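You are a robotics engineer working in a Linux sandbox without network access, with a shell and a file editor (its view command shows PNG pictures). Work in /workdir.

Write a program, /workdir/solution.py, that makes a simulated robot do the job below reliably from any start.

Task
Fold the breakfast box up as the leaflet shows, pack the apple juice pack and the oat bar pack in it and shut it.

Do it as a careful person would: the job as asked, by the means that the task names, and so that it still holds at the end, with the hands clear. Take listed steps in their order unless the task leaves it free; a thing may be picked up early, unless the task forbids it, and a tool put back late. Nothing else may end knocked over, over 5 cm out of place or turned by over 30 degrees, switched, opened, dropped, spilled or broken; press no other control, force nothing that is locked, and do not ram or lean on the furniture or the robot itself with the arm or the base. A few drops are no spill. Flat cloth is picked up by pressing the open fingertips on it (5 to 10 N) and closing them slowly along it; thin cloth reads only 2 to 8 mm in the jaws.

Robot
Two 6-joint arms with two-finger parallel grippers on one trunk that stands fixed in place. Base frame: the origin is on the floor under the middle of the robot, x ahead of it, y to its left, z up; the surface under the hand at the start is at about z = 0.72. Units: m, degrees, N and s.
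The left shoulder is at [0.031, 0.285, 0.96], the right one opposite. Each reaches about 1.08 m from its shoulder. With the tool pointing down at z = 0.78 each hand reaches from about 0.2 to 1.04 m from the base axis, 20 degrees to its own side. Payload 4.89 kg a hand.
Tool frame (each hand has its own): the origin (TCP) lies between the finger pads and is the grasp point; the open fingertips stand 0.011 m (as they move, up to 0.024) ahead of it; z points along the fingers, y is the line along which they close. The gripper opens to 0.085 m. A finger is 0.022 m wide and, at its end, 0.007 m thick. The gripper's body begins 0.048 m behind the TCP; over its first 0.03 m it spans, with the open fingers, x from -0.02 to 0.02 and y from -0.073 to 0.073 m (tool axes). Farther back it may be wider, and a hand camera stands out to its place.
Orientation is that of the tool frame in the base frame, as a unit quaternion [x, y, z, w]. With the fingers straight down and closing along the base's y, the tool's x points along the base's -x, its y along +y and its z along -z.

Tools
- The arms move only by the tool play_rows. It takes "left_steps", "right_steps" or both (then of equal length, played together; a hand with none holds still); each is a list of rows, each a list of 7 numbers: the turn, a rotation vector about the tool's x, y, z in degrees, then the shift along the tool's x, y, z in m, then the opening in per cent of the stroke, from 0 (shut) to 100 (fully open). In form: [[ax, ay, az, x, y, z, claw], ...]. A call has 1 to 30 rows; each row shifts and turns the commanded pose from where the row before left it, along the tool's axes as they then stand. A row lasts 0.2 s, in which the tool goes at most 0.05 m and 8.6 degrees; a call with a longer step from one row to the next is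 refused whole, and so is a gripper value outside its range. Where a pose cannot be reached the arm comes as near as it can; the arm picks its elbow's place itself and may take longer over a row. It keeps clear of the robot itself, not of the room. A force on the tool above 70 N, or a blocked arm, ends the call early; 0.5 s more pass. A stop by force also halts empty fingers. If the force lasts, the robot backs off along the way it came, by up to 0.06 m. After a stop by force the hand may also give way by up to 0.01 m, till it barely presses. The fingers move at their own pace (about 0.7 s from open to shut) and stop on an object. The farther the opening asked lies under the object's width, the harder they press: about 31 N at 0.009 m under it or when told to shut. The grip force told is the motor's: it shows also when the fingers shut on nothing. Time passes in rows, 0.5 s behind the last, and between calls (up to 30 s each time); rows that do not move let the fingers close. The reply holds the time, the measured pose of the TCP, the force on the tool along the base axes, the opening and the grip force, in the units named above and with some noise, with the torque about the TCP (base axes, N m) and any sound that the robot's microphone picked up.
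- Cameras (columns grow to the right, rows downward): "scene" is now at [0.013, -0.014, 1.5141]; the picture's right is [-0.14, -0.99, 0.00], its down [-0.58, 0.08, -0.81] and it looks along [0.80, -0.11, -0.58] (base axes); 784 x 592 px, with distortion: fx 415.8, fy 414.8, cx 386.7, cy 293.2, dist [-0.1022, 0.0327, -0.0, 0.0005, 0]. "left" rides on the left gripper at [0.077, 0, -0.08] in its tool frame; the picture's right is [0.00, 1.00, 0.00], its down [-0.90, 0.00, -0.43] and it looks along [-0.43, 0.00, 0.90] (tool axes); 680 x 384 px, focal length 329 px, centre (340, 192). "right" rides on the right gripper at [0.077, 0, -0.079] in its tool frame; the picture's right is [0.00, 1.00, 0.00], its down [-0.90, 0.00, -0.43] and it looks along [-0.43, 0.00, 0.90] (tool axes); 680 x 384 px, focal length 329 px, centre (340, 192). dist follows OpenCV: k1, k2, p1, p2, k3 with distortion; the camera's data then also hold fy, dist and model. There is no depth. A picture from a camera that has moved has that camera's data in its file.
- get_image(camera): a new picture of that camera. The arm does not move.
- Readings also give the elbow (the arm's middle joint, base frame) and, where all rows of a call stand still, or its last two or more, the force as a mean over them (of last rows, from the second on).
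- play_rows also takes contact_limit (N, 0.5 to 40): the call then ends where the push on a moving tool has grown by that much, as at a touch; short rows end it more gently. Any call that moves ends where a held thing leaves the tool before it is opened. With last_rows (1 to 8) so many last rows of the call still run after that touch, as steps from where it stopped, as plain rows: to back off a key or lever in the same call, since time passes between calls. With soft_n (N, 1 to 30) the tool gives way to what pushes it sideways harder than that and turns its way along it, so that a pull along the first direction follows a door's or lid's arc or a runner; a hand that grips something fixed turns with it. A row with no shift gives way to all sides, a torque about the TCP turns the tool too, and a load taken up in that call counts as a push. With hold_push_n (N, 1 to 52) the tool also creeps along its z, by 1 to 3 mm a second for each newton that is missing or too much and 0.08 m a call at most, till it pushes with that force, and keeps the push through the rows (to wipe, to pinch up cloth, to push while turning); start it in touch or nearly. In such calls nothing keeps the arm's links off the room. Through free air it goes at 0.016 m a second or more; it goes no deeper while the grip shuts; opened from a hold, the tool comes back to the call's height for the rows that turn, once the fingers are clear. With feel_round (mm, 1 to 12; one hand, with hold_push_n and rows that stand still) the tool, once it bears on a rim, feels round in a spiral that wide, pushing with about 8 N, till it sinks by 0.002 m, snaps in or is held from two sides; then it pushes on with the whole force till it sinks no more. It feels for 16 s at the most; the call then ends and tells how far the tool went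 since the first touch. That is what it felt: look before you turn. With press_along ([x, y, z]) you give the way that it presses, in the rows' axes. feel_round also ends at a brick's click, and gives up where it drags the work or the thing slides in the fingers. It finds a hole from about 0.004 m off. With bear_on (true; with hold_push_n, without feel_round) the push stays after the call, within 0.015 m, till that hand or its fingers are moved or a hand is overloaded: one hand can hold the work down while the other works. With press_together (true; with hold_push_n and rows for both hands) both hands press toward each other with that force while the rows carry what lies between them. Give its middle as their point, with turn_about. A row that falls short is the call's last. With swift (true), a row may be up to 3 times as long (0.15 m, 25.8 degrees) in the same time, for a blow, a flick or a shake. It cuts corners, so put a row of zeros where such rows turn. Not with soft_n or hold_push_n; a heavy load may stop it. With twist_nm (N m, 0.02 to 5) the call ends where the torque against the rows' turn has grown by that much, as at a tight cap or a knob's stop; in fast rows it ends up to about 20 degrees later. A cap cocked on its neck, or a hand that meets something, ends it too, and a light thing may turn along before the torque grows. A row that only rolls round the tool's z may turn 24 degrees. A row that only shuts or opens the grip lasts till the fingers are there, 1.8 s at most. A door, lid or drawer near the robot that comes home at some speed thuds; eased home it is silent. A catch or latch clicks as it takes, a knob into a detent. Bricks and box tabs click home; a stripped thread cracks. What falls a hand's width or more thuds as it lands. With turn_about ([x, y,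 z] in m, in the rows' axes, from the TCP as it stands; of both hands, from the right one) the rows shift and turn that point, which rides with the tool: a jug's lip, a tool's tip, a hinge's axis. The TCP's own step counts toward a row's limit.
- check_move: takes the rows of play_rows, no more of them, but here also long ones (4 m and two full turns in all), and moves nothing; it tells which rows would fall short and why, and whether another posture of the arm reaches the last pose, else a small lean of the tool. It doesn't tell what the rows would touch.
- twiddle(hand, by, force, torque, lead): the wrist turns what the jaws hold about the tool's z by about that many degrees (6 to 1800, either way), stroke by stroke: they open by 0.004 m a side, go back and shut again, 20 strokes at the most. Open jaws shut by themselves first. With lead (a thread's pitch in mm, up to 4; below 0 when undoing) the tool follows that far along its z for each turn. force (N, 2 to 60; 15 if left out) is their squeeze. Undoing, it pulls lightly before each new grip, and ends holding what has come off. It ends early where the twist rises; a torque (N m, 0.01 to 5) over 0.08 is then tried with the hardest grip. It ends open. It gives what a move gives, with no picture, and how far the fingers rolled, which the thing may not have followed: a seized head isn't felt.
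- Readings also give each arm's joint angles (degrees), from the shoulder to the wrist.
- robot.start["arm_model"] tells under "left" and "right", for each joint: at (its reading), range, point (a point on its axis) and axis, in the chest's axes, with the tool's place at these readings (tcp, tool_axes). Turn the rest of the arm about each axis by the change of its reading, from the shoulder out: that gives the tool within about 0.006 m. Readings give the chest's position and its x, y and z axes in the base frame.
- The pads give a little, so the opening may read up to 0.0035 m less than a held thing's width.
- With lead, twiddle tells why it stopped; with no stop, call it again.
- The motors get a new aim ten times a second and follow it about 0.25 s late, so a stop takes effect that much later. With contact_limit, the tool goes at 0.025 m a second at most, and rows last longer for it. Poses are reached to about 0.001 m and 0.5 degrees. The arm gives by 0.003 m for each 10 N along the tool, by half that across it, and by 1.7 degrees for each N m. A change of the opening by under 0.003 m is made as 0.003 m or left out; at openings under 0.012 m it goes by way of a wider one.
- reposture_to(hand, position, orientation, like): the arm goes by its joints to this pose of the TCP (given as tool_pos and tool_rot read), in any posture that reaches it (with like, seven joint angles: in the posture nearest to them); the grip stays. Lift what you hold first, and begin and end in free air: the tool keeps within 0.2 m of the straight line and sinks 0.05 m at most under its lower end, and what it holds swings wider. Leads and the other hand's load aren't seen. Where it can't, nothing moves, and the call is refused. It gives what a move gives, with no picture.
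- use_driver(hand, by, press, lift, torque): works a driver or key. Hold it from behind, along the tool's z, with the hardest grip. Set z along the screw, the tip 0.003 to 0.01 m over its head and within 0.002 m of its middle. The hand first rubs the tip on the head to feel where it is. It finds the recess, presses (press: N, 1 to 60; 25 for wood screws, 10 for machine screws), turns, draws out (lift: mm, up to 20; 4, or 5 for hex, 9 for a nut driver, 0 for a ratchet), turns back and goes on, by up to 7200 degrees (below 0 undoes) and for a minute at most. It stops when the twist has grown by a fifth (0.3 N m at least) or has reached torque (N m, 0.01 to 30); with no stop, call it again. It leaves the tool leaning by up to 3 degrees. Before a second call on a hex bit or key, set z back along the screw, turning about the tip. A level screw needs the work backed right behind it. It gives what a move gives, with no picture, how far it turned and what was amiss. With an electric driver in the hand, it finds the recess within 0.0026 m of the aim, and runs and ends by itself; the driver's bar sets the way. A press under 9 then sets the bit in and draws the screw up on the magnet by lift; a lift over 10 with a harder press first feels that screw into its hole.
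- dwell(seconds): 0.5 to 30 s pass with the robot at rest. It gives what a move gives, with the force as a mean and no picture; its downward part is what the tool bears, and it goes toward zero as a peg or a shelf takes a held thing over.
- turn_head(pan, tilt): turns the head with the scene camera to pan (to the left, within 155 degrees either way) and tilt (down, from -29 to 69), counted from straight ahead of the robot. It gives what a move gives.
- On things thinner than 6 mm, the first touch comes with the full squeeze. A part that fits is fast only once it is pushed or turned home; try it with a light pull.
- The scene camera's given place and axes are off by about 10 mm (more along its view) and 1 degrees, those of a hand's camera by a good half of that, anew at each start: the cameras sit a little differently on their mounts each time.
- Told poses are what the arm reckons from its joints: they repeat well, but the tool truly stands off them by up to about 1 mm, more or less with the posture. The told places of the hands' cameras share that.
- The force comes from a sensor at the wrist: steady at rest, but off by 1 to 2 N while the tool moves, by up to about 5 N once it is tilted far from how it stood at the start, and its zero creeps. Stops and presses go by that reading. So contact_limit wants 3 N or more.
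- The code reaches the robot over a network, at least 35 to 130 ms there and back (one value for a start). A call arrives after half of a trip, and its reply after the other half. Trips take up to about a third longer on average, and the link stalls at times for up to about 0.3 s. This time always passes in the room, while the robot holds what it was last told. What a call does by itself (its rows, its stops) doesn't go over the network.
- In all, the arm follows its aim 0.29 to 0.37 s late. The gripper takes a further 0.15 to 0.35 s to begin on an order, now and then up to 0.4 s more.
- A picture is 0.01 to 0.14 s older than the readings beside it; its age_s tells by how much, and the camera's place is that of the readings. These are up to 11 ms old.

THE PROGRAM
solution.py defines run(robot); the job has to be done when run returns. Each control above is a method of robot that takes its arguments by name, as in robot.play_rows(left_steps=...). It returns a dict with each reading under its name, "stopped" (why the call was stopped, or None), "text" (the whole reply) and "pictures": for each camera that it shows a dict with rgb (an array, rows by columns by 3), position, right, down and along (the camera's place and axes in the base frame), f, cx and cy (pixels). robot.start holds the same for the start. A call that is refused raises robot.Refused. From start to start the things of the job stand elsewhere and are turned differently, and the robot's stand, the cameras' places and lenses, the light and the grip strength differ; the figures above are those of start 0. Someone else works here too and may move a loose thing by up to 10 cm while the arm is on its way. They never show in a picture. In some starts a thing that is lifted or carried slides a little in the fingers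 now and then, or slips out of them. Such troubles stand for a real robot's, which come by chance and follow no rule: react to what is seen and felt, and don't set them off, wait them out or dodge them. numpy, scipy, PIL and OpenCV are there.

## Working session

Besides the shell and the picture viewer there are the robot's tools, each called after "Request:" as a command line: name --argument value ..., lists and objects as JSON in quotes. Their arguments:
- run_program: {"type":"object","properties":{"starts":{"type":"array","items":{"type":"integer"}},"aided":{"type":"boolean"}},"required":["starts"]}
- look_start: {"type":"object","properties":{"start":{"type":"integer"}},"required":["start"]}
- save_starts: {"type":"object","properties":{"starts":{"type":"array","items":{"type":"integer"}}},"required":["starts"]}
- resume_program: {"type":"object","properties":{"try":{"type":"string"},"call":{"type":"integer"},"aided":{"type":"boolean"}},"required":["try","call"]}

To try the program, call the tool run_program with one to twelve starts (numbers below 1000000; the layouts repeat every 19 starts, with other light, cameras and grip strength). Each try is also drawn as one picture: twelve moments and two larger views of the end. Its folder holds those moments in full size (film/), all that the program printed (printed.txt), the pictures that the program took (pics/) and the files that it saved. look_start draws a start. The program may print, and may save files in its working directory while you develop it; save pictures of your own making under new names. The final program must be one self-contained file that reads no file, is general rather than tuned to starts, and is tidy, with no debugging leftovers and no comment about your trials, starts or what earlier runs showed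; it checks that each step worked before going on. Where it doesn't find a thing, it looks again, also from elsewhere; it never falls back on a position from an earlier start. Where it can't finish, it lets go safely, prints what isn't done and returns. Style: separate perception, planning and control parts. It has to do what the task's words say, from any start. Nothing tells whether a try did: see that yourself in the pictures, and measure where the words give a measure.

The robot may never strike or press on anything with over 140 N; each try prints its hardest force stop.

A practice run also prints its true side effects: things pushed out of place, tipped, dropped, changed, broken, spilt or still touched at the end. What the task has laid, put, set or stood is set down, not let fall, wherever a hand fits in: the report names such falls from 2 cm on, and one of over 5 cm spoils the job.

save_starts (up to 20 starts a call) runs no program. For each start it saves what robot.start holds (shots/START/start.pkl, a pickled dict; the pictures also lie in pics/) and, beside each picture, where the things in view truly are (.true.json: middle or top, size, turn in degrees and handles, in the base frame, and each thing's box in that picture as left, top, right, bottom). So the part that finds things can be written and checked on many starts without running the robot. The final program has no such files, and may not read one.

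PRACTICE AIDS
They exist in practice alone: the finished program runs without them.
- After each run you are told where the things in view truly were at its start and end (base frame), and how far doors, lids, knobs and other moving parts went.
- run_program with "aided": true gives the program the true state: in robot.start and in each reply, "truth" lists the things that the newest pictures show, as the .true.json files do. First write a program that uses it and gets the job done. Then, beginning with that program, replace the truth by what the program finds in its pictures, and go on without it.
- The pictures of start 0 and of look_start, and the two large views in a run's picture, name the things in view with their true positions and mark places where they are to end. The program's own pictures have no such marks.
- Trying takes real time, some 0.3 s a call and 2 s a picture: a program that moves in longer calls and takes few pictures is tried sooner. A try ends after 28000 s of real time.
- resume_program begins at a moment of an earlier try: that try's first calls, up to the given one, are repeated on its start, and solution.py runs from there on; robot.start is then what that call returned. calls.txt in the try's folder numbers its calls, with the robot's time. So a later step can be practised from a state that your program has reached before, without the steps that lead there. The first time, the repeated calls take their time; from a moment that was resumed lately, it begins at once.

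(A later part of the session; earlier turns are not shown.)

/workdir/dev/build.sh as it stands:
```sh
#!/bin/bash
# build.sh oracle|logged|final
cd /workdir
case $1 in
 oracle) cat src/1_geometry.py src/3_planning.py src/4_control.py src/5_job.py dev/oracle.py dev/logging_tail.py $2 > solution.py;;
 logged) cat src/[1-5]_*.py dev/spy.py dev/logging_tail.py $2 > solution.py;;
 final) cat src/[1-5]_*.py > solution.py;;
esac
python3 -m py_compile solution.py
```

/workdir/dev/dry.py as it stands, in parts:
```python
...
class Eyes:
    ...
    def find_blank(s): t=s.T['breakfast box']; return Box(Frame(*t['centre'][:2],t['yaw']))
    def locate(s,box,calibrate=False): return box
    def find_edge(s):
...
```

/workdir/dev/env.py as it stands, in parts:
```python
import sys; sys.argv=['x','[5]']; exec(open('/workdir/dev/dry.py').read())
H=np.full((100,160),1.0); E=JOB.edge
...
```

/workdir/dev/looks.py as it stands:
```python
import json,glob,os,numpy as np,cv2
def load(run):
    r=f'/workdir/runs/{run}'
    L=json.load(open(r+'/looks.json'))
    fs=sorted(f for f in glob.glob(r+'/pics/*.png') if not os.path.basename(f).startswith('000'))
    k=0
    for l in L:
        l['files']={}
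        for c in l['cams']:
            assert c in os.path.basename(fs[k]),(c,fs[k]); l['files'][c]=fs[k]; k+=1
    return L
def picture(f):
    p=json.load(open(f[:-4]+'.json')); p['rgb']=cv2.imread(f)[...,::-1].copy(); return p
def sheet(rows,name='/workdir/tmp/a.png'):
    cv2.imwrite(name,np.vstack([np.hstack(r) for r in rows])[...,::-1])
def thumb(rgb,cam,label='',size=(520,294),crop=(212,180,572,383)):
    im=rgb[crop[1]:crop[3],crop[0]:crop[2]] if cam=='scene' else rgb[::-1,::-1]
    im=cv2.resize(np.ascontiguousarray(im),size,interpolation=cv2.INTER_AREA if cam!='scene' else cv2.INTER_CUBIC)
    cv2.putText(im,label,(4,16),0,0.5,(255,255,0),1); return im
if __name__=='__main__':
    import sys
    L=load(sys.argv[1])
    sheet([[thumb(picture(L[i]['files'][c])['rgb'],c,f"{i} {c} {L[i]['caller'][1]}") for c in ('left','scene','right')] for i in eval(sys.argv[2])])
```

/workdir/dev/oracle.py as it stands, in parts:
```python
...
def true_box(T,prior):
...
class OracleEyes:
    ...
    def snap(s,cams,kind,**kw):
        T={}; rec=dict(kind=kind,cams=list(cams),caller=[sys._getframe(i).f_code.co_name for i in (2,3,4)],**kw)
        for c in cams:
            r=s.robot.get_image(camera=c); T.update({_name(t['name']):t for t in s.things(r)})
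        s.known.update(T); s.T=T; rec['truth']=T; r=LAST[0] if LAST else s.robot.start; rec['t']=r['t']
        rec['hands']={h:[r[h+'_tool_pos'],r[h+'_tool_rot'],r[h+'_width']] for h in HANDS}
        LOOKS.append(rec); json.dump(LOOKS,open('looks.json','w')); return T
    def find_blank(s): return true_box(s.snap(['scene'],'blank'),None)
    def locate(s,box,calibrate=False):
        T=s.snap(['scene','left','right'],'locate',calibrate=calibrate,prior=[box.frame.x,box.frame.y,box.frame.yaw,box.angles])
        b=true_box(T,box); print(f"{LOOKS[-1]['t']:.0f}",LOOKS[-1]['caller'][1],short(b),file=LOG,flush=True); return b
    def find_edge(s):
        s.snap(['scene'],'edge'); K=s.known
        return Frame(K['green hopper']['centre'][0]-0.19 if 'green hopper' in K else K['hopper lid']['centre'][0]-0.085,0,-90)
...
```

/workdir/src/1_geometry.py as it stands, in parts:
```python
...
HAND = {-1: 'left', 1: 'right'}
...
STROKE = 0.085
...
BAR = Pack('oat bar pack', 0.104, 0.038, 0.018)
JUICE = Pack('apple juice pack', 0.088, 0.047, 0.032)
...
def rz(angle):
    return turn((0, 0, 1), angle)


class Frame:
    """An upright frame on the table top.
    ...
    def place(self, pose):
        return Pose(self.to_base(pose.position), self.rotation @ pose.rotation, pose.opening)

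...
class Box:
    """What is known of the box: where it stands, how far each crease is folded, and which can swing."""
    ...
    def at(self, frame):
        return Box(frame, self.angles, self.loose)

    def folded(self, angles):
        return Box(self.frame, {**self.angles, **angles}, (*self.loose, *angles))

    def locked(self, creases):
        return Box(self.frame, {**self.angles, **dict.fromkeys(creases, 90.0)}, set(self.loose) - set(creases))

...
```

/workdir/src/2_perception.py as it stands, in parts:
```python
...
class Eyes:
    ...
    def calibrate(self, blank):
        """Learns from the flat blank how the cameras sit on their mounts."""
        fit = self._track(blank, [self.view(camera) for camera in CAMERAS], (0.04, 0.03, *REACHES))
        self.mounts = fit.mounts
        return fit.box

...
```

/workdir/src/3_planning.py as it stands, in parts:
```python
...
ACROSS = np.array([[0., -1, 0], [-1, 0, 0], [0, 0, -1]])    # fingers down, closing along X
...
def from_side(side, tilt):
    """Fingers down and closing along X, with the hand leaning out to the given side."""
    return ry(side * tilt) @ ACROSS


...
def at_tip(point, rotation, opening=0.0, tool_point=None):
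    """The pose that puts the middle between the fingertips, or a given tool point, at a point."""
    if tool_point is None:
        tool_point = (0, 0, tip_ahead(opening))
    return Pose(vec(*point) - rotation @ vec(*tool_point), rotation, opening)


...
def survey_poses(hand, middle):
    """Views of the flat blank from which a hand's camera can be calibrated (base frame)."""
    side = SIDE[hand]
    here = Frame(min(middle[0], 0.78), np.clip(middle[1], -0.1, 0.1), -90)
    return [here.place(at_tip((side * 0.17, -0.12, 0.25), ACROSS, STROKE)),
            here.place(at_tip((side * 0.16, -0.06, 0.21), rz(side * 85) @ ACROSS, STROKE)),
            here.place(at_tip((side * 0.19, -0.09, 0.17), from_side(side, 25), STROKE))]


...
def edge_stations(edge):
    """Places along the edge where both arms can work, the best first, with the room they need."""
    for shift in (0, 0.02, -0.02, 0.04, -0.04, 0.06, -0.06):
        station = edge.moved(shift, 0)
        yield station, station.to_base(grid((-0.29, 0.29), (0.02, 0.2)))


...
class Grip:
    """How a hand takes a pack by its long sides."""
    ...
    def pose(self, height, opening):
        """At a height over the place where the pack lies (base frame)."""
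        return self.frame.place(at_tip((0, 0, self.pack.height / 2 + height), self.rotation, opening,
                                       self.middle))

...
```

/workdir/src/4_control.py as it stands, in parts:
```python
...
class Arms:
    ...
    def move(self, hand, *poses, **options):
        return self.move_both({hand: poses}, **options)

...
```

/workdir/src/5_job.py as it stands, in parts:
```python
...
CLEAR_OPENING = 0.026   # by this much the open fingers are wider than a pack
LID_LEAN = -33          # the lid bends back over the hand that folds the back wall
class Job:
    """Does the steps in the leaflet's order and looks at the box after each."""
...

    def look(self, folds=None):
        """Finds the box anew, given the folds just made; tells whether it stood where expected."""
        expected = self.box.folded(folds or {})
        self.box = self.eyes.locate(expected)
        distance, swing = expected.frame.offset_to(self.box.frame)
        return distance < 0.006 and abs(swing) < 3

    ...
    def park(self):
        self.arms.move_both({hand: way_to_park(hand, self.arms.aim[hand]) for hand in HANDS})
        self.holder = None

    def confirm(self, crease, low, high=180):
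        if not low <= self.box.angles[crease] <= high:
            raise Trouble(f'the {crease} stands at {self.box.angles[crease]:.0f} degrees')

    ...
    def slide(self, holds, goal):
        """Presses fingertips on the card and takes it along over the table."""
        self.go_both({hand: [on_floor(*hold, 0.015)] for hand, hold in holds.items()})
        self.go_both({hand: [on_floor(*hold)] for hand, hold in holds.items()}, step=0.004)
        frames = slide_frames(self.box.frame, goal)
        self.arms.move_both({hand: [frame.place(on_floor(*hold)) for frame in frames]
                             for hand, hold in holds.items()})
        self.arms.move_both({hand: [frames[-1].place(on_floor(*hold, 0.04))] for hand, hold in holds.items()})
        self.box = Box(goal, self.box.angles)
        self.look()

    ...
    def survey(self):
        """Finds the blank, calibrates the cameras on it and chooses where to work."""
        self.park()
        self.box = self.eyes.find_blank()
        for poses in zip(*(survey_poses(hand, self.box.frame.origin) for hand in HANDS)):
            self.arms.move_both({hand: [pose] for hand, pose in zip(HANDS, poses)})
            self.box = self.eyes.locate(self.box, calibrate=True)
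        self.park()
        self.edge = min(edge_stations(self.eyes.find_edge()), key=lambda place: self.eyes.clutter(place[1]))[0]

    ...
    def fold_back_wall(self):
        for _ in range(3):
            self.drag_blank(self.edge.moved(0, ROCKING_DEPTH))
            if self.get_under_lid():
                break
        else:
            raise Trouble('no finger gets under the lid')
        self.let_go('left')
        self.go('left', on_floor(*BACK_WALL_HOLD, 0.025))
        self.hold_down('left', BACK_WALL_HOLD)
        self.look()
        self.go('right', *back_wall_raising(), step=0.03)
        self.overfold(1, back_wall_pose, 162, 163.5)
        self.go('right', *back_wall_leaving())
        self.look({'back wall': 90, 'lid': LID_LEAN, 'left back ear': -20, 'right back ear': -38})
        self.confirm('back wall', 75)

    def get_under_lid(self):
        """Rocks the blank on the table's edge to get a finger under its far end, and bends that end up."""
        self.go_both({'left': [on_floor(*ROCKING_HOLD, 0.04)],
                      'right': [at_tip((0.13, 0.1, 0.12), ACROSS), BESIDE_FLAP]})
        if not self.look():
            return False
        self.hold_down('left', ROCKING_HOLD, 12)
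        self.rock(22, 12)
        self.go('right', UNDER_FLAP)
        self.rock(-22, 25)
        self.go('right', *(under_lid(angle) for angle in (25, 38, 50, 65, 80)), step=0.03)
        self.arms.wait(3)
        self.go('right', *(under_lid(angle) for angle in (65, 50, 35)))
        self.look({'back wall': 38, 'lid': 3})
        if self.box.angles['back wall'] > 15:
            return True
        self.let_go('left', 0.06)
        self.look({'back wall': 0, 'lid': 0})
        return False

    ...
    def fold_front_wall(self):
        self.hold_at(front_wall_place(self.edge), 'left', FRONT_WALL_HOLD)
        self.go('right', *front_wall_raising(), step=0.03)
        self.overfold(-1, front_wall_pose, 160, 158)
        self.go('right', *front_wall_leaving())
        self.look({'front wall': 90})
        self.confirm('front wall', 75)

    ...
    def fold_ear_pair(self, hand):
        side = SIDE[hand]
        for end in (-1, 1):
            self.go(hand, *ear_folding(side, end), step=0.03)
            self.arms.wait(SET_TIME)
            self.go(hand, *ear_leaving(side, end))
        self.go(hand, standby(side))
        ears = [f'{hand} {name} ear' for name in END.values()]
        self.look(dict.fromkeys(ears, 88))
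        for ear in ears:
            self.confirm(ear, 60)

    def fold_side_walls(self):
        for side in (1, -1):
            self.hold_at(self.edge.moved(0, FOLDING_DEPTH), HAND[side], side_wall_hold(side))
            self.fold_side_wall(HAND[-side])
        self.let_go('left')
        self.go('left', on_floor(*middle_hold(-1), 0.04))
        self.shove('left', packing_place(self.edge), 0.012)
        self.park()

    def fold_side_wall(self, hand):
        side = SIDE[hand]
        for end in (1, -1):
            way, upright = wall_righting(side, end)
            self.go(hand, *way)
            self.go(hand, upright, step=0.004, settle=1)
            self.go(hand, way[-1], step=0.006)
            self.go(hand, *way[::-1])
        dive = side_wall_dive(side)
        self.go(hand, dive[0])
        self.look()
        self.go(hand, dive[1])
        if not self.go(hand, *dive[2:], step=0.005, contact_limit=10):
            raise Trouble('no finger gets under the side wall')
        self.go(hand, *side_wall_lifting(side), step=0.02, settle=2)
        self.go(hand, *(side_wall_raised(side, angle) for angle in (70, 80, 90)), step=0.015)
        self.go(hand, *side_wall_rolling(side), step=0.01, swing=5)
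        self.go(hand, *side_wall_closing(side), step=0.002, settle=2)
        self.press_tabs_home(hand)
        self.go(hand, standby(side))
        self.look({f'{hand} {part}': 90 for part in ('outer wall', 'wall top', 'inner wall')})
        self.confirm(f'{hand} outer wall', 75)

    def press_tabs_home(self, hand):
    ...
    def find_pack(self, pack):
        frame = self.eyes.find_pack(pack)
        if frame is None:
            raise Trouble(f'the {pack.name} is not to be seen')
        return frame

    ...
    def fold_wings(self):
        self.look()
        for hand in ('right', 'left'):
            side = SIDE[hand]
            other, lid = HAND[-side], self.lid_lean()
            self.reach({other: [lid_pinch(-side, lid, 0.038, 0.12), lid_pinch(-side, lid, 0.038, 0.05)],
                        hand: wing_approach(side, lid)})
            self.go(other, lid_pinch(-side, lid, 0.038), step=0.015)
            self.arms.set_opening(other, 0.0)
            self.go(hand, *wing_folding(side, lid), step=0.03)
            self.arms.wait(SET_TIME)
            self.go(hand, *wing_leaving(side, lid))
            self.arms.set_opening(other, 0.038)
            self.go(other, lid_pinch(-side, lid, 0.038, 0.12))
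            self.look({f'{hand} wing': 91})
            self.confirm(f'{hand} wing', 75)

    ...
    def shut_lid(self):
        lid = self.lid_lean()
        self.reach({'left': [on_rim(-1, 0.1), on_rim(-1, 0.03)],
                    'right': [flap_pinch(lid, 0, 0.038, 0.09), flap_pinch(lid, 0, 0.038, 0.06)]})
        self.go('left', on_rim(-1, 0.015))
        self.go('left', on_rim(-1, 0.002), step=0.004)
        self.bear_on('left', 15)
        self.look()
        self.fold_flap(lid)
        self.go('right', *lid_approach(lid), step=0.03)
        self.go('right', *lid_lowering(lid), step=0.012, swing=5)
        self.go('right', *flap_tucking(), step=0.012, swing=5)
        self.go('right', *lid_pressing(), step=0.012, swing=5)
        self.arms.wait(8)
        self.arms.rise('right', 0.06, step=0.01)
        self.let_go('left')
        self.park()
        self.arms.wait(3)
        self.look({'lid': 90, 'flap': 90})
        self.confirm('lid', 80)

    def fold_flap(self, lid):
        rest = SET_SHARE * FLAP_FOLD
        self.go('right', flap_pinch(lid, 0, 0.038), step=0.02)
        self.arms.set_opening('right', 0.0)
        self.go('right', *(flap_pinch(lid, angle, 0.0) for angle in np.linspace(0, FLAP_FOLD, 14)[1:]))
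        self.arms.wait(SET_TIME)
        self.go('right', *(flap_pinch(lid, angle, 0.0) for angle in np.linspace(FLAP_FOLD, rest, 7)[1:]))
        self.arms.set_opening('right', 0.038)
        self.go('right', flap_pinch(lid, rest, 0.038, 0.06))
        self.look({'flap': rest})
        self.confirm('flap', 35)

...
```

View /workdir/tmp/a.png

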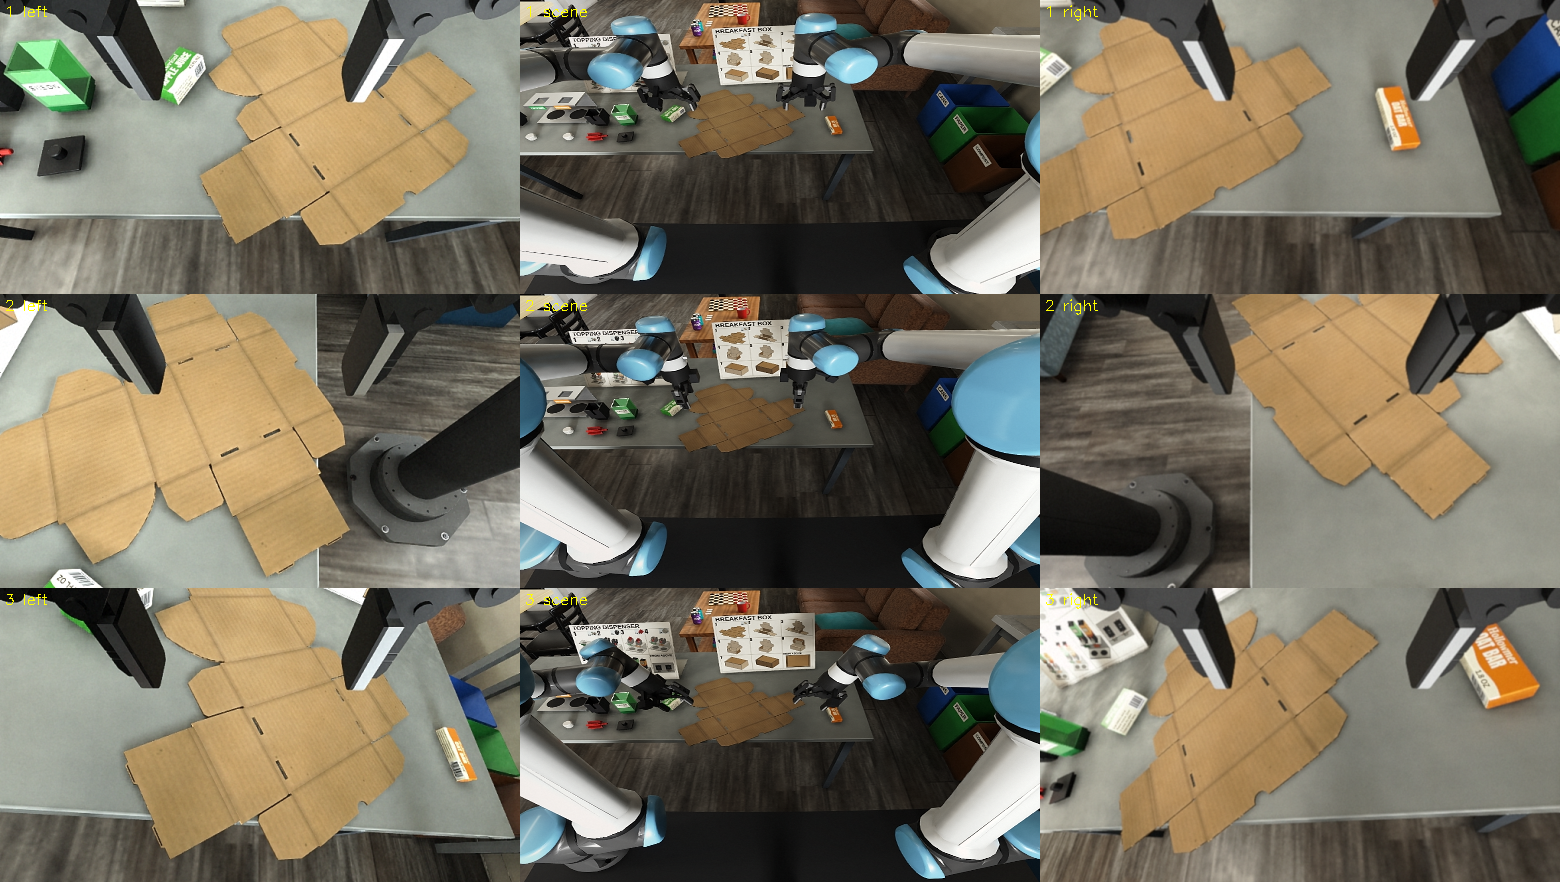

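```bash
cd /workdir/dev && python3 -c "
from looks import *
ims=[]
for run in ('055_start18','055_start9'):
  L=load(run)
  idx=[i for i,l in enumerate(L) if l['kind'] in('pack','held') and l['cams']!=['scene']]
  print(run,[(i,L[i]['kind'],L[i]['pack'][:3]) for i in idx])
  ims+=[thumb(picture(L[i]['files'][L[i]['cams'][0]])['rgb'],'h',f'{i} {L[i][\"kind\"]}',size=(400,226)) for i in idx[:10]]
sheet([ims[i:i+5] for i in range(0,20,5)])
"
```

```text
055_start18 [(33, 'pack', 'oat'), (34, 'pack', 'oat'), (35, 'pack', 'oat'), (36, 'held', 'oat'), (39, 'held', 'oat'), (44, 'pack', 'app'), (45, 'pack', 'app'), (46, 'pack', 'app'), (47, 'held', 'app'), (50, 'held', 'app')]
055_start9 [(8, 'pack', 'app'), (9, 'pack', 'app'), (10, 'pack', 'app'), (11, 'held', 'app'), (36, 'pack', 'oat'), (37, 'pack', 'oat'), (38, 'pack', 'oat'), (39, 'held', 'oat'), (42, 'held', 'oat'), (47, 'pack', 'app'), (48, 'pack', 'app'), (49, 'pack', 'app'), (50, 'held', 'app'), (53, 'held', 'app')]
```

View /workdir/tmp/a.png

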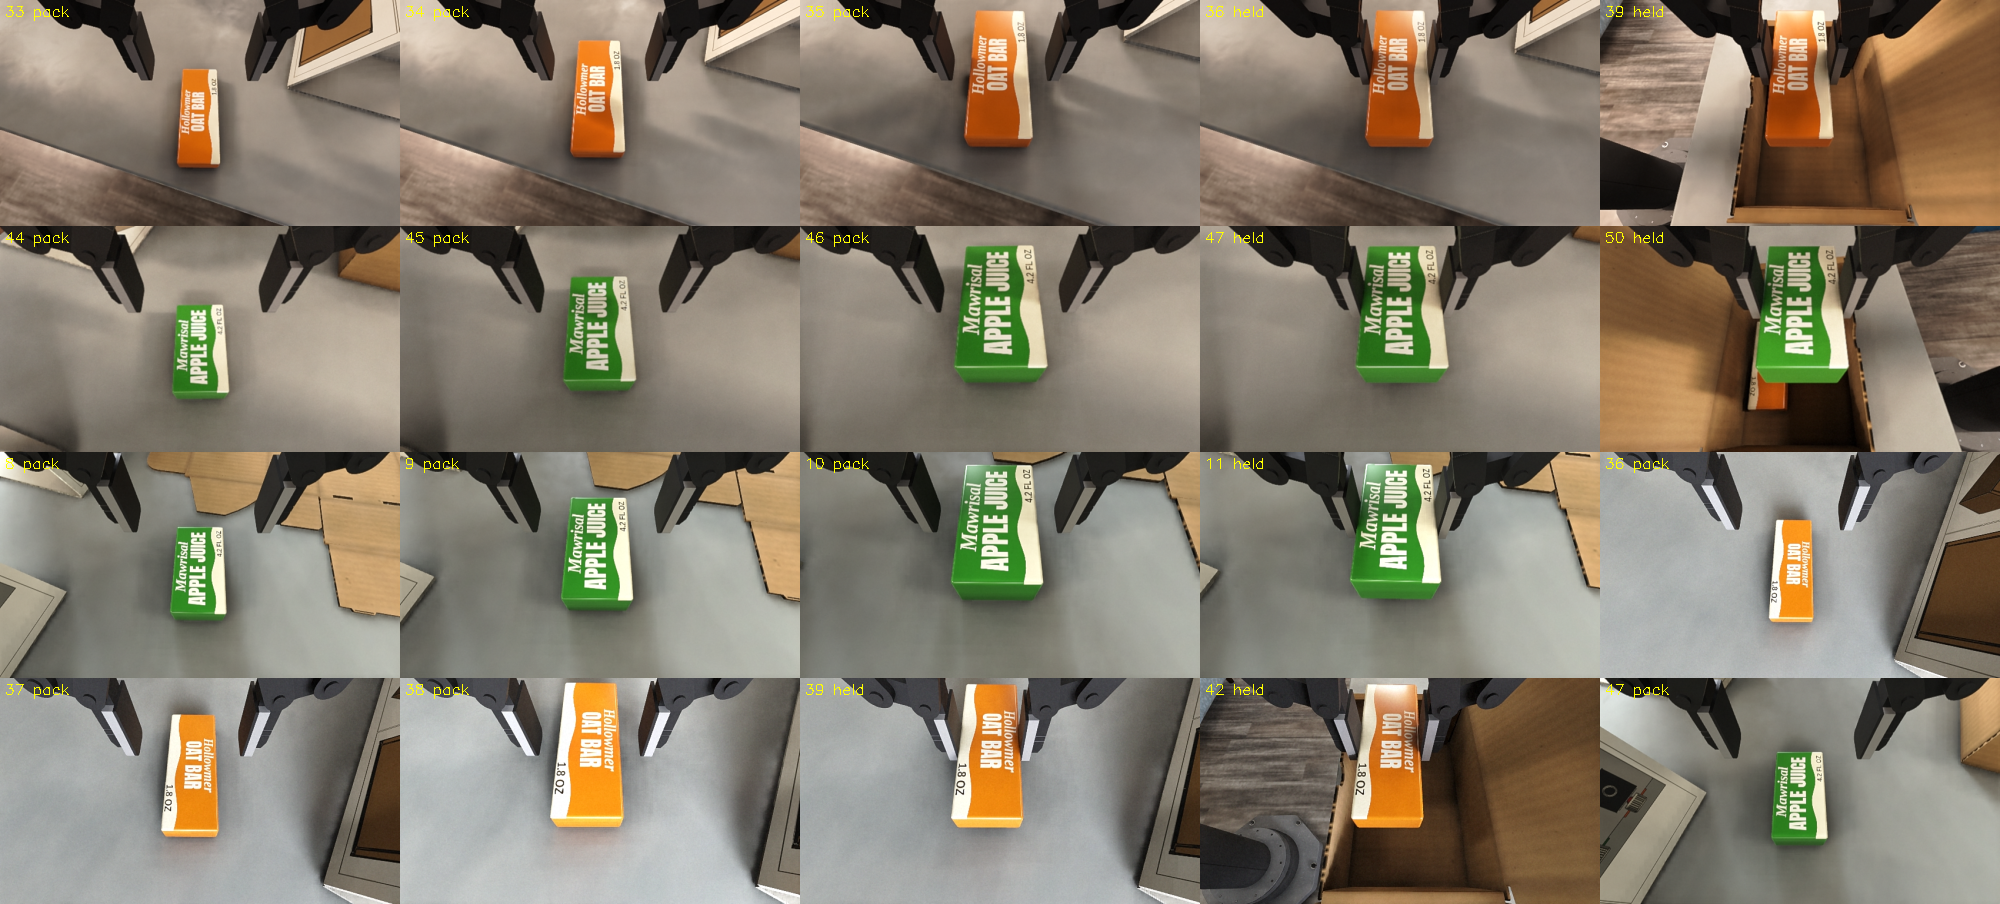

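```bash
cd /workdir && python3 - <<'E'
import re
def sub(f,a,b,n=1):
    s=open(f).read(); assert s.count(a)>=1,(f,a); open(f,'w').write(s.replace(a,b) if n==0 else s.replace(a,b,n))
J='src/5_job.py'
sub(J,'''    def look(self, folds=None):
        """Finds the box anew, given the folds just made; tells whether it stood where expected."""
        expected = self.box.folded(folds or {})
        self.box = self.eyes.locate(expected)
''','''    def look(self, folds=None, unsure=()):
        """Finds the box anew, given the folds just made; tells whether it stood where expected."""
        expected = self.box.folded(folds or {})
        self.box = self.eyes.locate(expected, unsure)
''')
sub(J,"self.box = Box(goal, self.box.angles)","self.box = self.box.at(goal)")
sub(J,'''            self.box = self.eyes.locate(self.box, calibrate=True)
        self.park()
        self.edge = min(edge_stations(self.eyes.find_edge()), key''','''            self.box = self.eyes.calibrate(self.box)
        edge = self.eyes.find_edge()
        self.park()
        self.edge = min(edge_stations(edge), key''')
sub(J,"self.look({'back wall': 90, 'lid': LID_LEAN, 'left back ear': -20, 'right back ear': -38})","self.look({'back wall': 90, 'lid': LID_LEAN, 'left back ear': -40, 'right back ear': -38},\n                  ['back wall', 'lid'])")
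sub(J,"self.look({'back wall': 38, 'lid': 3})","self.look({'back wall': 38, 'lid': 3}, ['back wall'])")
sub(J,"self.look({'front wall': 90})","self.look({'front wall': 90, 'left front ear': -37, 'right front ear': -37}, ['front wall'])")
sub(J,"self.look(dict.fromkeys(ears, 88))","self.look(dict.fromkeys(ears, 88), ears)")
sub(J,'''        self.look({f'{hand} {part}': 90 for part in ('outer wall', 'wall top', 'inner wall')})
        self.confirm(f'{hand} outer wall', 75)
''','''        parts = [f'{hand} {part}' for part in ('outer wall', 'wall top', 'inner wall', 'front ear', 'back ear')]
        self.look(dict.fromkeys(parts, 90), parts[:1])
        self.confirm(parts[0], 75)
        self.box = self.box.locked(parts)
''')
sub(J,'''            self.fold_side_wall(HAND[-side])
''','''            self.fold_side_wall(HAND[-side])
        self.box = self.box.locked(['front wall', 'back wall'])
''')
sub(J,"self.look({f'{hand} wing': 91})","self.look({f'{hand} wing': 91}, [f'{hand} wing'])")
sub(J,"self.look({'lid': 90, 'flap': 90})","self.look({'lid': 90, 'flap': 90}, ['lid'])")
sub(J,"self.look({'flap': rest})","self.look({'flap': rest}, ['flap'])")
P='src/3_planning.py'
sub(P,'''            here.place(at_tip((side * 0.16, -0.06, 0.21), rz(side * 85) @ ACROSS, STROKE)),
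            here.place(at_tip((side * 0.19, -0.09, 0.17), from_side(side, 25), STROKE))]''','''            here.place(at_tip((side * 0.19, -0.09, 0.17), from_side(side, 25), STROKE)),
            here.place(at_tip((side * 0.16, -0.06, 0.21), rz(side * 85) @ ACROSS, STROKE))]''')
O='dev/oracle.py'
sub(O,"    def locate(s,box,calibrate=False):\n        T=s.snap(['scene','left','right'],'locate',calibrate=calibrate,","    def calibrate(s,box): return s.locate(box,(),True)\n    def locate(s,box,unsure=(),calibrate=False):\n        T=s.snap(['scene','left','right'],'locate',calibrate=calibrate,unsure=list(unsure),")
sub(O,"b=true_box(T,box);","b=true_box(T,box); b=Box(b.frame,b.angles,box.loose);")
sub(O,"s.snap(['scene'],'edge'); K=s.known","s.snap([],'edge'); K=s.known")
sub('dev/dry.py',"    def locate(s,box,calibrate=False): return box","    def locate(s,box,unsure=()): return box\n    calibrate=locate")
E
cat > dev/tail_survey.py <<'E'
def _packs(s):
    for pack in (BAR,JUICE):
        f=s.find_pack(pack) if pack==BAR else Frame(*s.eyes.known[pack.name]['centre'][:2],s.eyes.known[pack.name]['yaw'])
        hand='left' if f.y>0 else 'right'
        s.arms.move(hand,Grip(hand,pack,f).pose(0.16,pack.width+CLEAR_OPENING)); s.eyes.find_pack(pack,hand)
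Job.steps=lambda s:[('survey',s.survey),('packs',lambda:_packs(s))]
E
bash dev/build.sh oracle dev/tail_survey.py; python3 dev/dry.py "[0,4]" 1
```

```text
layout 0
   aside apple juice pack [0.702, 0.247, 0.736] -> 0.749 0.255
The box is folded, packed and shut.
   t 481
layout 4
   aside oat bar pack [0.648, -0.206, 0.729] -> 0.712 -0.309
The box is folded, packed and shut.
   t 476
```

Request:
run_program --starts '[19,21,25,26,29,30,31,32,33,34]' --aided true

```text
start 19: the program ran to its end; ended at 21 s after 21 calls; force stops 0; side effects: none; picture: runs/057_start19/film.png
truly, at the start (base frame, m): breakfast box middle [0.676, -0.177, 0.721], turned -78.0 degrees; apple juice pack middle [0.702, 0.247, 0.736], turned -157.0 degrees; breakfast box inside top [0.68, -0.176, 0.723], turned -78.0 degrees; oat bar pack middle [0.939, -0.37, 0.729], turned -48.0 degrees; breakfast box right front ear middle [0.609, -0.309, 0.721], turned to -0.0 degrees (shut 90.0, open 0.0); breakfast box front wall middle [0.584, -0.195, 0.721], turned to 0.0 degrees (shut 90.0, open 0.0); green hopper middle [0.69, 0.365, 0.767], turned -83.0 degrees; breakfast box right outer wall middle [0.701, -0.302, 0.721], turned to -0.0 degrees (shut 90.0, open 0.0); breakfast box right wall top middle [0.709, -0.339, 0.721], turned to 0.0 degrees (shut 90.0, open 0.0); breakfast box left inner wall middle [0.635, 0.022, 0.721], turned to 0.0 degrees (shut 90.0, open 0.0); breakfast box right inner wall middle [0.716, -0.376, 0.721], turned to 0.0 degrees (shut 90.0, open 0.0); hopper lid middle [0.585, 0.35, 0.733], turned -80.0 degrees; breakfast box left wall top middle [0.643, -0.014, 0.721], turned to 0.0 degrees (shut 90.0, open 0.0); breakfast box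 left outer wall middle [0.65, -0.051, 0.721], turned to -0.0 degrees (shut 90.0, open 0.0); breakfast box left front ear middle [0.562, -0.081, 0.721], turned to -0.0 degrees (shut 90.0, open 0.0); breakfast box left back ear middle [0.743, -0.044, 0.721], turned to 0.0 degrees (shut 90.0, open 0.0)
truly, at the end (base frame, m): breakfast box middle [0.676, -0.177, 0.721], turned -78.0 degrees; apple juice pack middle [0.702, 0.247, 0.736], turned -157.0 degrees; breakfast box inside top [0.68, -0.176, 0.723], turned -78.0 degrees; oat bar pack middle [0.939, -0.37, 0.729], turned -48.0 degrees; green hopper middle [0.69, 0.365, 0.767], turned -83.0 degrees; breakfast box right lid wing middle [0.879, -0.245, 0.721], turned to 0.0 degrees (shut 90.0, open 0.0); hopper lid middle [0.585, 0.35, 0.733], turned -80.0 degrees; breakfast box right back ear middle [0.789, -0.272, 0.721], turned to 0.0 degrees (shut 90.0, open 0.0); chute middle [0.68, 0.47, 0.762], turned -85.0 degrees; breakfast box right inner wall middle [0.716, -0.376, 0.721], turned to 0.0 degrees (shut 90.0, open 0.0); breakfast box right wall top middle [0.709, -0.339, 0.721], turned to 0.0 degrees (shut 90.0, open 0.0); paddle wheel middle [0.581, 0.453, 0.738], turned 8.0 degrees; breakfast box lid middle [0.858, -0.14, 0.721], turned to -0.0 degrees (shut 90.0, open 0.0); breakfast box left inner wall middle [0.635, 0.022, 0.721], turned to 0.0 degrees (shut 90.0, open 0.0); breakfast box right outer wall middle [0.701, -0.302, 0.721], turned to -0.0 degrees (shut 90.0, open 0.0); breakfast box tuck flap middle [0.944, -0.122, 0.721], turned to -0.0 degrees (shut 90.0, open 0.0)
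truly, parts that move: breakfast box right front ear turns from 90 (shut) to 0 (open) degrees: -0 at the start, -0 to -0 on the way, -0 at the end; breakfast box front wall turns from 90 (shut) to 0 (open) degrees: 0 at the start, 0 to 0 on the way, 0 at the end; breakfast box right outer wall turns from 90 (shut) to 0 (open) degrees: -0 at the start, -0 to -0 on the way, -0 at the end; breakfast box right wall top turns from 90 (shut) to 0 (open) degrees: 0 at the start, 0 to 0 on the way, 0 at the end; breakfast box left inner wall turns from 90 (shut) to 0 (open) degrees: 0 at the start, 0 to 0 on the way, 0 at the end; breakfast box right inner wall turns from 90 (shut) to 0 (open) degrees: 0 at the start, 0 to 0 on the way, 0 at the end; breakfast box left wall top turns from 90 (shut) to 0 (open) degrees: 0 at the start, 0 to 0 on the way, 0 at the end; breakfast box left outer wall turns from 90 (shut) to 0 (open) degrees: -0 at the start, -0 to -0 on the way, -0 at the end
The box is folded, packed and shut.

start 21: the program ran to its end; ended at 21 s after 21 calls; force stops 0; side effects: none; picture: runs/057_start21/film.png
truly, at the start (base frame, m): breakfast box middle [0.569, 0.065, 0.721], turned -102.0 degrees; apple juice pack middle [0.725, 0.303, 0.736], turned 83.0 degrees; breakfast box inside top [0.572, 0.064, 0.723], turned -102.0 degrees; oat bar pack middle [0.853, -0.128, 0.729], turned 166.0 degrees; breakfast box left inner wall middle [0.612, 0.263, 0.721], turned to 0.0 degrees (shut 90.0, open 0.0); breakfast box left front ear middle [0.504, 0.198, 0.721], turned to -0.0 degrees (shut 90.0, open 0.0); breakfast box left wall top middle [0.604, 0.227, 0.721], turned to 0.0 degrees (shut 90.0, open 0.0); breakfast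 box left outer wall middle [0.596, 0.19, 0.721], turned to -0.0 degrees (shut 90.0, open 0.0); green hopper middle [0.64, 0.515, 0.767], turned -83.0 degrees; hopper lid middle [0.535, 0.5, 0.733], turned -80.0 degrees; breakfast box left back ear middle [0.684, 0.158, 0.721], turned to 0.0 degrees (shut 90.0, open 0.0); breakfast box front wall middle [0.478, 0.085, 0.721], turned to 0.0 degrees (shut 90.0, open 0.0); paddle wheel middle [0.531, 0.603, 0.738], turned 8.0 degrees; chute middle [0.63, 0.62, 0.762], turned -85.0 degrees; breakfast box back wall middle [0.66, 0.044, 0.721], turned to -0.0 degrees (shut 90.0, open 0.0); breakfast box left lid wing middle [0.773, 0.13, 0.721], turned to 0.0 degrees (shut 90.0, open 0.0)
truly, at the end (base frame, m): breakfast box middle [0.569, 0.065, 0.721], turned -102.0 degrees; apple juice pack middle [0.725, 0.303, 0.736], turned 83.0 degrees; breakfast box inside top [0.572, 0.064, 0.723], turned -102.0 degrees; oat bar pack middle [0.853, -0.128, 0.729], turned 166.0 degrees; breakfast box tuck flap middle [0.836, 0.006, 0.721], turned to -0.0 degrees (shut 90.0, open 0.0); breakfast box right lid wing middle [0.727, -0.081, 0.721], turned to 0.0 degrees (shut 90.0, open 0.0); breakfast box left inner wall middle [0.612, 0.263, 0.721], turned to 0.0 degrees (shut 90.0, open 0.0); leaflet middle [1.033, -0.006, 0.853], turned -90.0 degrees; breakfast box left wall top middle [0.604, 0.227, 0.721], turned to 0.0 degrees (shut 90.0, open 0.0); breakfast box left back ear middle [0.684, 0.158, 0.721], turned to 0.0 degrees (shut 90.0, open 0.0); breakfast box lid middle [0.75, 0.025, 0.721], turned to -0.0 degrees (shut 90.0, open 0.0); breakfast box left outer wall middle [0.596, 0.19, 0.721], turned to -0.0 degrees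 (shut 90.0, open 0.0); breakfast box left lid wing middle [0.773, 0.13, 0.721], turned to 0.0 degrees (shut 90.0, open 0.0); green hopper middle [0.64, 0.515, 0.767], turned -83.0 degrees; breakfast box right back ear middle [0.633, -0.069, 0.721], turned to 0.0 degrees (shut 90.0, open 0.0); breakfast box left front ear middle [0.504, 0.198, 0.721], turned to -0.0 degrees (shut 90.0, open 0.0)
truly, parts that move: breakfast box left inner wall turns from 90 (shut) to 0 (open) degrees: 0 at the start, 0 to 0 on the way, 0 at the end; breakfast box left front ear turns from 90 (shut) to 0 (open) degrees: -0 at the start, -0 to -0 on the way, -0 at the end; breakfast box left wall top turns from 90 (shut) to 0 (open) degrees: 0 at the start, 0 to 0 on the way, 0 at the end; breakfast box left outer wall turns from 90 (shut) to 0 (open) degrees: -0 at the start, -0 to -0 on the way, -0 at the end; breakfast box left back ear turns from 90 (shut) to 0 (open) degrees: 0 at the start, 0 to 0 on the way, 0 at the end; breakfast box front wall turns from 90 (shut) to 0 (open) degrees: 0 at the start, 0 to 0 on the way, 0 at the end; breakfast box back wall turns from 90 (shut) to 0 (open) degrees: -0 at the start, -0 to -0 on the way, -0 at the end; breakfast box left lid wing turns from 90 (shut) to 0 (open) degrees: 0 at the start, 0 to 0 on the way, 0 at the end
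The box is folded, packed and shut.

start 25: the program ran to its end; ended at 21 s after 21 calls; force stops 0; side effects: none; picture: runs/057_start25/film.png
truly, at the start (base frame, m): breakfast box middle [0.628, 0.075, 0.721], turned -93.0 degrees; apple juice pack middle [0.676, 0.404, 0.736], turned 17.0 degrees; breakfast box inside top [0.632, 0.074, 0.723], turned -93.0 degrees; oat bar pack middle [0.888, -0.26, 0.729], turned -136.0 degrees; breakfast box right inner wall middle [0.615, -0.128, 0.721], turned to 0.0 degrees (shut 90.0, open 0.0); breakfast box right wall top middle [0.618, -0.091, 0.721], turned to 0.0 degrees (shut 90.0, open 0.0); breakfast box right outer wall middle [0.62, -0.053, 0.721], turned to -0.0 degrees (shut 90.0, open 0.0); breakfast box left front ear middle [0.543, 0.196, 0.721], turned to -0.0 degrees (shut 90.0, open 0.0); breakfast box right front ear middle [0.529, -0.036, 0.721], turned to -0.0 degrees (shut 90.0, open 0.0); breakfast box left inner wall middle [0.64, 0.277, 0.721], turned to 0.0 degrees (shut 90.0, open 0.0); breakfast box left wall top middle [0.638, 0.24, 0.721], turned to 0.0 degrees (shut 90.0, open 0.0); breakfast box left outer wall middle [0.636, 0.202, 0.721], turned to -0.0 degrees (shut 90.0, open 0.0); breakfast box right back ear middle [0.713, -0.047, 0.721], turned to 0.0 degrees (shut 90.0, open 0.0); breakfast box front wall middle [0.535, 0.08, 0.721], turned to 0.0 degrees (shut 90.0, open 0.0); green hopper middle [0.64, 0.515, 0.767], turned -83.0 degrees; hopper lid middle [0.535, 0.5, 0.733], turned -80.0 degrees
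truly, at the end (base frame, m): breakfast box middle [0.628, 0.075, 0.721], turned -93.0 degrees; apple juice pack middle [0.676, 0.404, 0.736], turned 17.0 degrees; breakfast box inside top [0.632, 0.074, 0.723], turned -93.0 degrees; oat bar pack middle [0.888, -0.26, 0.729], turned -136.0 degrees; green hopper middle [0.64, 0.515, 0.767], turned -83.0 degrees; breakfast box left inner wall middle [0.64, 0.277, 0.721], turned to 0.0 degrees (shut 90.0, open 0.0); hopper lid middle [0.535, 0.5, 0.733], turned -80.0 degrees; breakfast box left wall top middle [0.638, 0.24, 0.721], turned to 0.0 degrees (shut 90.0, open 0.0); chute middle [0.63, 0.62, 0.762], turned -85.0 degrees; breakfast box left outer wall middle [0.636, 0.202, 0.721], turned to -0.0 degrees (shut 90.0, open 0.0); breakfast box right lid wing middle [0.807, -0.044, 0.721], turned to 0.0 degrees (shut 90.0, open 0.0); breakfast box left back ear middle [0.727, 0.185, 0.721], turned to 0.0 degrees (shut 90.0, open 0.0); paddle wheel middle [0.531, 0.603, 0.738], turned 8.0 degrees; breakfast box left front ear middle [0.543, 0.196, 0.721], turned to -0.0 degrees (shut 90.0, open 0.0); breakfast box right back ear middle [0.713, -0.047, 0.721], turned to 0.0 degrees (shut 90.0, open 0.0); breakfast box left lid wing middle [0.82, 0.171, 0.721], turned to 0.0 degrees (shut 90.0, open 0.0)
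truly, parts that move: breakfast box right inner wall turns from 90 (shut) to 0 (open) degrees: 0 at the start, 0 to 0 on the way, 0 at the end; breakfast box right wall top turns from 90 (shut) to 0 (open) degrees: 0 at the start, 0 to 0 on the way, 0 at the end; breakfast box right outer wall turns from 90 (shut) to 0 (open) degrees: -0 at the start, -0 to -0 on the way, -0 at the end; breakfast box left front ear turns from 90 (shut) to 0 (open) degrees: -0 at the start, -0 to -0 on the way, -0 at the end; breakfast box right front ear turns from 90 (shut) to 0 (open) degrees: -0 at the start, -0 to -0 on the way, -0 at the end; breakfast box left inner wall turns from 90 (shut) to 0 (open) degrees: 0 at the start, 0 to 0 on the way, 0 at the end; breakfast box left wall top turns from 90 (shut) to 0 (open) degrees: 0 at the start, 0 to 0 on the way, 0 at the end; breakfast box left outer wall turns from 90 (shut) to 0 (open) degrees: -0 at the start, -0 to -0 on the way, -0 at the end
The box is folded, packed and shut.

start 26: the program ran to its end; ended at 21 s after 21 calls; force stops 0; side effects: none; picture: runs/057_start26/film.png
truly, at the start (base frame, m): breakfast box middle [0.634, -0.075, 0.721], turned -66.0 degrees; apple juice pack middle [0.888, 0.182, 0.736], turned 40.0 degrees; breakfast box inside top [0.638, -0.073, 0.723], turned -66.0 degrees; oat bar pack middle [0.827, -0.408, 0.729], turned 159.0 degrees; breakfast box left back ear middle [0.671, 0.069, 0.721], turned to 0.0 degrees (shut 90.0, open 0.0); breakfast box left lid wing middle [0.76, 0.099, 0.721], turned to 0.0 degrees (shut 90.0, open 0.0); breakfast box left inner wall middle [0.551, 0.111, 0.721], turned to 0.0 degrees (shut 90.0, open 0.0); green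 hopper middle [0.69, 0.415, 0.767], turned -83.0 degrees; breakfast box left wall top middle [0.566, 0.077, 0.721], turned to 0.0 degrees (shut 90.0, open 0.0); breakfast box right front ear middle [0.597, -0.219, 0.721], turned to -0.0 degrees (shut 90.0, open 0.0); breakfast box left outer wall middle [0.582, 0.042, 0.721], turned to -0.0 degrees (shut 90.0, open 0.0); breakfast box right inner wall middle [0.717, -0.26, 0.721], turned to 0.0 degrees (shut 90.0, open 0.0); breakfast box right wall top middle [0.701, -0.226, 0.721], turned to 0.0 degrees (shut 90.0, open 0.0); hopper lid middle [0.585, 0.4, 0.733], turned -80.0 degrees; breakfast box right outer wall middle [0.686, -0.192, 0.721], turned to -0.0 degrees (shut 90.0, open 0.0); breakfast box lid middle [0.803, 0.001, 0.721], turned to -0.0 degrees (shut 90.0, open 0.0)
truly, at the end (base frame, m): breakfast box middle [0.634, -0.075, 0.721], turned -66.0 degrees; apple juice pack middle [0.888, 0.182, 0.736], turned 40.0 degrees; breakfast box inside top [0.638, -0.073, 0.723], turned -66.0 degrees; oat bar pack middle [0.827, -0.408, 0.729], turned 159.0 degrees; breakfast box tuck flap middle [0.884, 0.037, 0.721], turned to -0.0 degrees (shut 90.0, open 0.0); breakfast box left lid wing middle [0.76, 0.099, 0.721], turned to 0.0 degrees (shut 90.0, open 0.0); breakfast box right inner wall middle [0.717, -0.26, 0.721], turned to 0.0 degrees (shut 90.0, open 0.0); breakfast box lid middle [0.803, 0.001, 0.721], turned to -0.0 degrees (shut 90.0, open 0.0); breakfast box right wall top middle [0.701, -0.226, 0.721], turned to 0.0 degrees (shut 90.0, open 0.0); breakfast box left back ear middle [0.671, 0.069, 0.721], turned to 0.0 degrees (shut 90.0, open 0.0); breakfast box right outer wall middle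 [0.686, -0.192, 0.721], turned to -0.0 degrees (shut 90.0, open 0.0); breakfast box right back ear middle [0.766, -0.144, 0.721], turned to 0.0 degrees (shut 90.0, open 0.0); breakfast box back wall middle [0.72, -0.037, 0.721], turned to -0.0 degrees (shut 90.0, open 0.0); green hopper middle [0.69, 0.415, 0.767], turned -83.0 degrees; leaflet middle [1.019, 0.48, 0.853], turned -90.0 degrees; breakfast box right lid wing middle [0.847, -0.098, 0.721], turned to 0.0 degrees (shut 90.0, open 0.0)
truly, parts that move: breakfast box left back ear turns from 90 (shut) to 0 (open) degrees: 0 at the start, 0 to 0 on the way, 0 at the end; breakfast box left lid wing turns from 90 (shut) to 0 (open) degrees: 0 at the start, 0 to 0 on the way, 0 at the end; breakfast box left inner wall turns from 90 (shut) to 0 (open) degrees: 0 at the start, 0 to 0 on the way, 0 at the end; breakfast box left wall top turns from 90 (shut) to 0 (open) degrees: 0 at the start, 0 to 0 on the way, 0 at the end; breakfast box right front ear turns from 90 (shut) to 0 (open) degrees: -0 at the start, -0 to -0 on the way, -0 at the end; breakfast box left outer wall turns from 90 (shut) to 0 (open) degrees: -0 at the start, -0 to -0 on the way, -0 at the end; breakfast box right inner wall turns from 90 (shut) to 0 (open) degrees: 0 at the start, 0 to 0 on the way, 0 at the end; breakfast box right wall top turns from 90 (shut) to 0 (open) degrees: 0 at the start, 0 to 0 on the way, 0 at the end
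The box is folded, packed and shut.

start 29: the program ran to its end; ended at 22 s after 21 calls; force stops 0; side effects: none; picture: runs/057_start29/film.png
truly, at the start (base frame, m): breakfast box middle [0.715, 0.031, 0.721], turned -89.0 degrees; apple juice pack middle [0.733, 0.367, 0.736], turned -44.0 degrees; breakfast box inside top [0.719, 0.031, 0.723], turned -89.0 degrees; oat bar pack middle [0.674, -0.266, 0.729], turned 162.0 degrees; breakfast box right front ear middle [0.625, -0.087, 0.721], turned to -0.0 degrees (shut 90.0, open 0.0); breakfast box right inner wall middle [0.718, -0.173, 0.721], turned to 0.0 degrees (shut 90.0, open 0.0); breakfast box right wall top middle [0.717, -0.135, 0.721], turned to 0.0 degrees (shut 90.0, open 0.0); breakfast box right outer wall middle [0.717, -0.097, 0.721], turned to -0.0 degrees (shut 90.0, open 0.0); hopper lid middle [0.635, 0.5, 0.733], turned -80.0 degrees; green hopper middle [0.74, 0.515, 0.767], turned -83.0 degrees; breakfast box left inner wall middle [0.713, 0.234, 0.721], turned to 0.0 degrees (shut 90.0, open 0.0); breakfast box front wall middle [0.622, 0.029, 0.721], turned to 0.0 degrees (shut 90.0, open 0.0); breakfast box left wall top middle [0.713, 0.196, 0.721], turned to 0.0 degrees (shut 90.0, open 0.0); breakfast box right back ear middle [0.809, -0.085, 0.721], turned to 0.0 degrees (shut 90.0, open 0.0); breakfast box left front ear middle [0.622, 0.146, 0.721], turned to -0.0 degrees (shut 90.0, open 0.0); paddle wheel middle [0.631, 0.603, 0.738], turned 8.0 degrees
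truly, at the end (base frame, m): breakfast box middle [0.715, 0.031, 0.721], turned -89.0 degrees; apple juice pack middle [0.733, 0.367, 0.736], turned -44.0 degrees; breakfast box inside top [0.719, 0.031, 0.723], turned -89.0 degrees; oat bar pack middle [0.674, -0.266, 0.729], turned 162.0 degrees; breakfast box right inner wall middle [0.718, -0.173, 0.721], turned to 0.0 degrees (shut 90.0, open 0.0); green hopper middle [0.74, 0.515, 0.767], turned -83.0 degrees; breakfast box right wall top middle [0.717, -0.135, 0.721], turned to 0.0 degrees (shut 90.0, open 0.0); breakfast box left inner wall middle [0.713, 0.234, 0.721], turned to 0.0 degrees (shut 90.0, open 0.0); breakfast box right outer wall middle [0.717, -0.097, 0.721], turned to -0.0 degrees (shut 90.0, open 0.0); hopper lid middle [0.635, 0.5, 0.733], turned -80.0 degrees; breakfast box right front ear middle [0.625, -0.087, 0.721], turned to -0.0 degrees (shut 90.0, open 0.0); breakfast box left wall top middle [0.713, 0.196, 0.721], turned to 0.0 degrees (shut 90.0, open 0.0); breakfast box left outer wall middle [0.714, 0.159, 0.721], turned to -0.0 degrees (shut 90.0, open 0.0); breakfast box right back ear middle [0.809, -0.085, 0.721], turned to 0.0 degrees (shut 90.0, open 0.0); chute middle [0.73, 0.62, 0.762], turned -85.0 degrees; breakfast box left back ear middle [0.806, 0.148, 0.721], turned to 0.0 degrees (shut 90.0, open 0.0)
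truly, parts that move: breakfast box right front ear turns from 90 (shut) to 0 (open) degrees: -0 at the start, -0 to -0 on the way, -0 at the end; breakfast box right inner wall turns from 90 (shut) to 0 (open) degrees: 0 at the start, 0 to 0 on the way, 0 at the end; breakfast box right wall top turns from 90 (shut) to 0 (open) degrees: 0 at the start, 0 to 0 on the way, 0 at the end; breakfast box right outer wall turns from 90 (shut) to 0 (open) degrees: -0 at the start, -0 to -0 on the way, -0 at the end; breakfast box left inner wall turns from 90 (shut) to 0 (open) degrees: 0 at the start, 0 to 0 on the way, 0 at the end; breakfast box front wall turns from 90 (shut) to 0 (open) degrees: 0 at the start, 0 to 0 on the way, 0 at the end; breakfast box left wall top turns from 90 (shut) to 0 (open) degrees: 0 at the start, 0 to 0 on the way, 0 at the end; breakfast box right back ear turns from 90 (shut) to 0 (open) degrees: 0 at the start, 0 to 0 on the way, 0 at the end
The box is folded, packed and shut.

start 30: the program ran to its end; ended at 22 s after 21 calls; force stops 0; side effects: none; picture: runs/057_start30/film.png
truly, at the start (base frame, m): breakfast box middle [0.64, -0.018, 0.721], turned -122.0 degrees; apple juice pack middle [0.656, 0.258, 0.736], turned 59.0 degrees; breakfast box inside top [0.643, -0.02, 0.723], turned -122.0 degrees; oat bar pack middle [0.642, -0.334, 0.729], turned -102.0 degrees; breakfast box right lid wing middle [0.739, -0.208, 0.721], turned to 0.0 degrees (shut 90.0, open 0.0); breakfast box right back ear middle [0.656, -0.165, 0.721], turned to 0.0 degrees (shut 90.0, open 0.0); breakfast box right inner wall middle [0.532, -0.19, 0.721], turned to 0.0 degrees (shut 90.0, open 0.0); breakfast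 box right wall top middle [0.551, -0.158, 0.721], turned to 0.0 degrees (shut 90.0, open 0.0); breakfast box left front ear middle [0.624, 0.13, 0.721], turned to -0.0 degrees (shut 90.0, open 0.0); breakfast box right outer wall middle [0.572, -0.126, 0.721], turned to -0.0 degrees (shut 90.0, open 0.0); breakfast box front wall middle [0.561, 0.032, 0.721], turned to 0.0 degrees (shut 90.0, open 0.0); green hopper middle [0.64, 0.365, 0.767], turned -83.0 degrees; breakfast box left outer wall middle [0.708, 0.09, 0.721], turned to -0.0 degrees (shut 90.0, open 0.0); breakfast box left wall top middle [0.728, 0.122, 0.721], turned to 0.0 degrees (shut 90.0, open 0.0); breakfast box left inner wall middle [0.748, 0.154, 0.721], turned to 0.0 degrees (shut 90.0, open 0.0); hopper lid middle [0.535, 0.35, 0.733], turned -80.0 degrees
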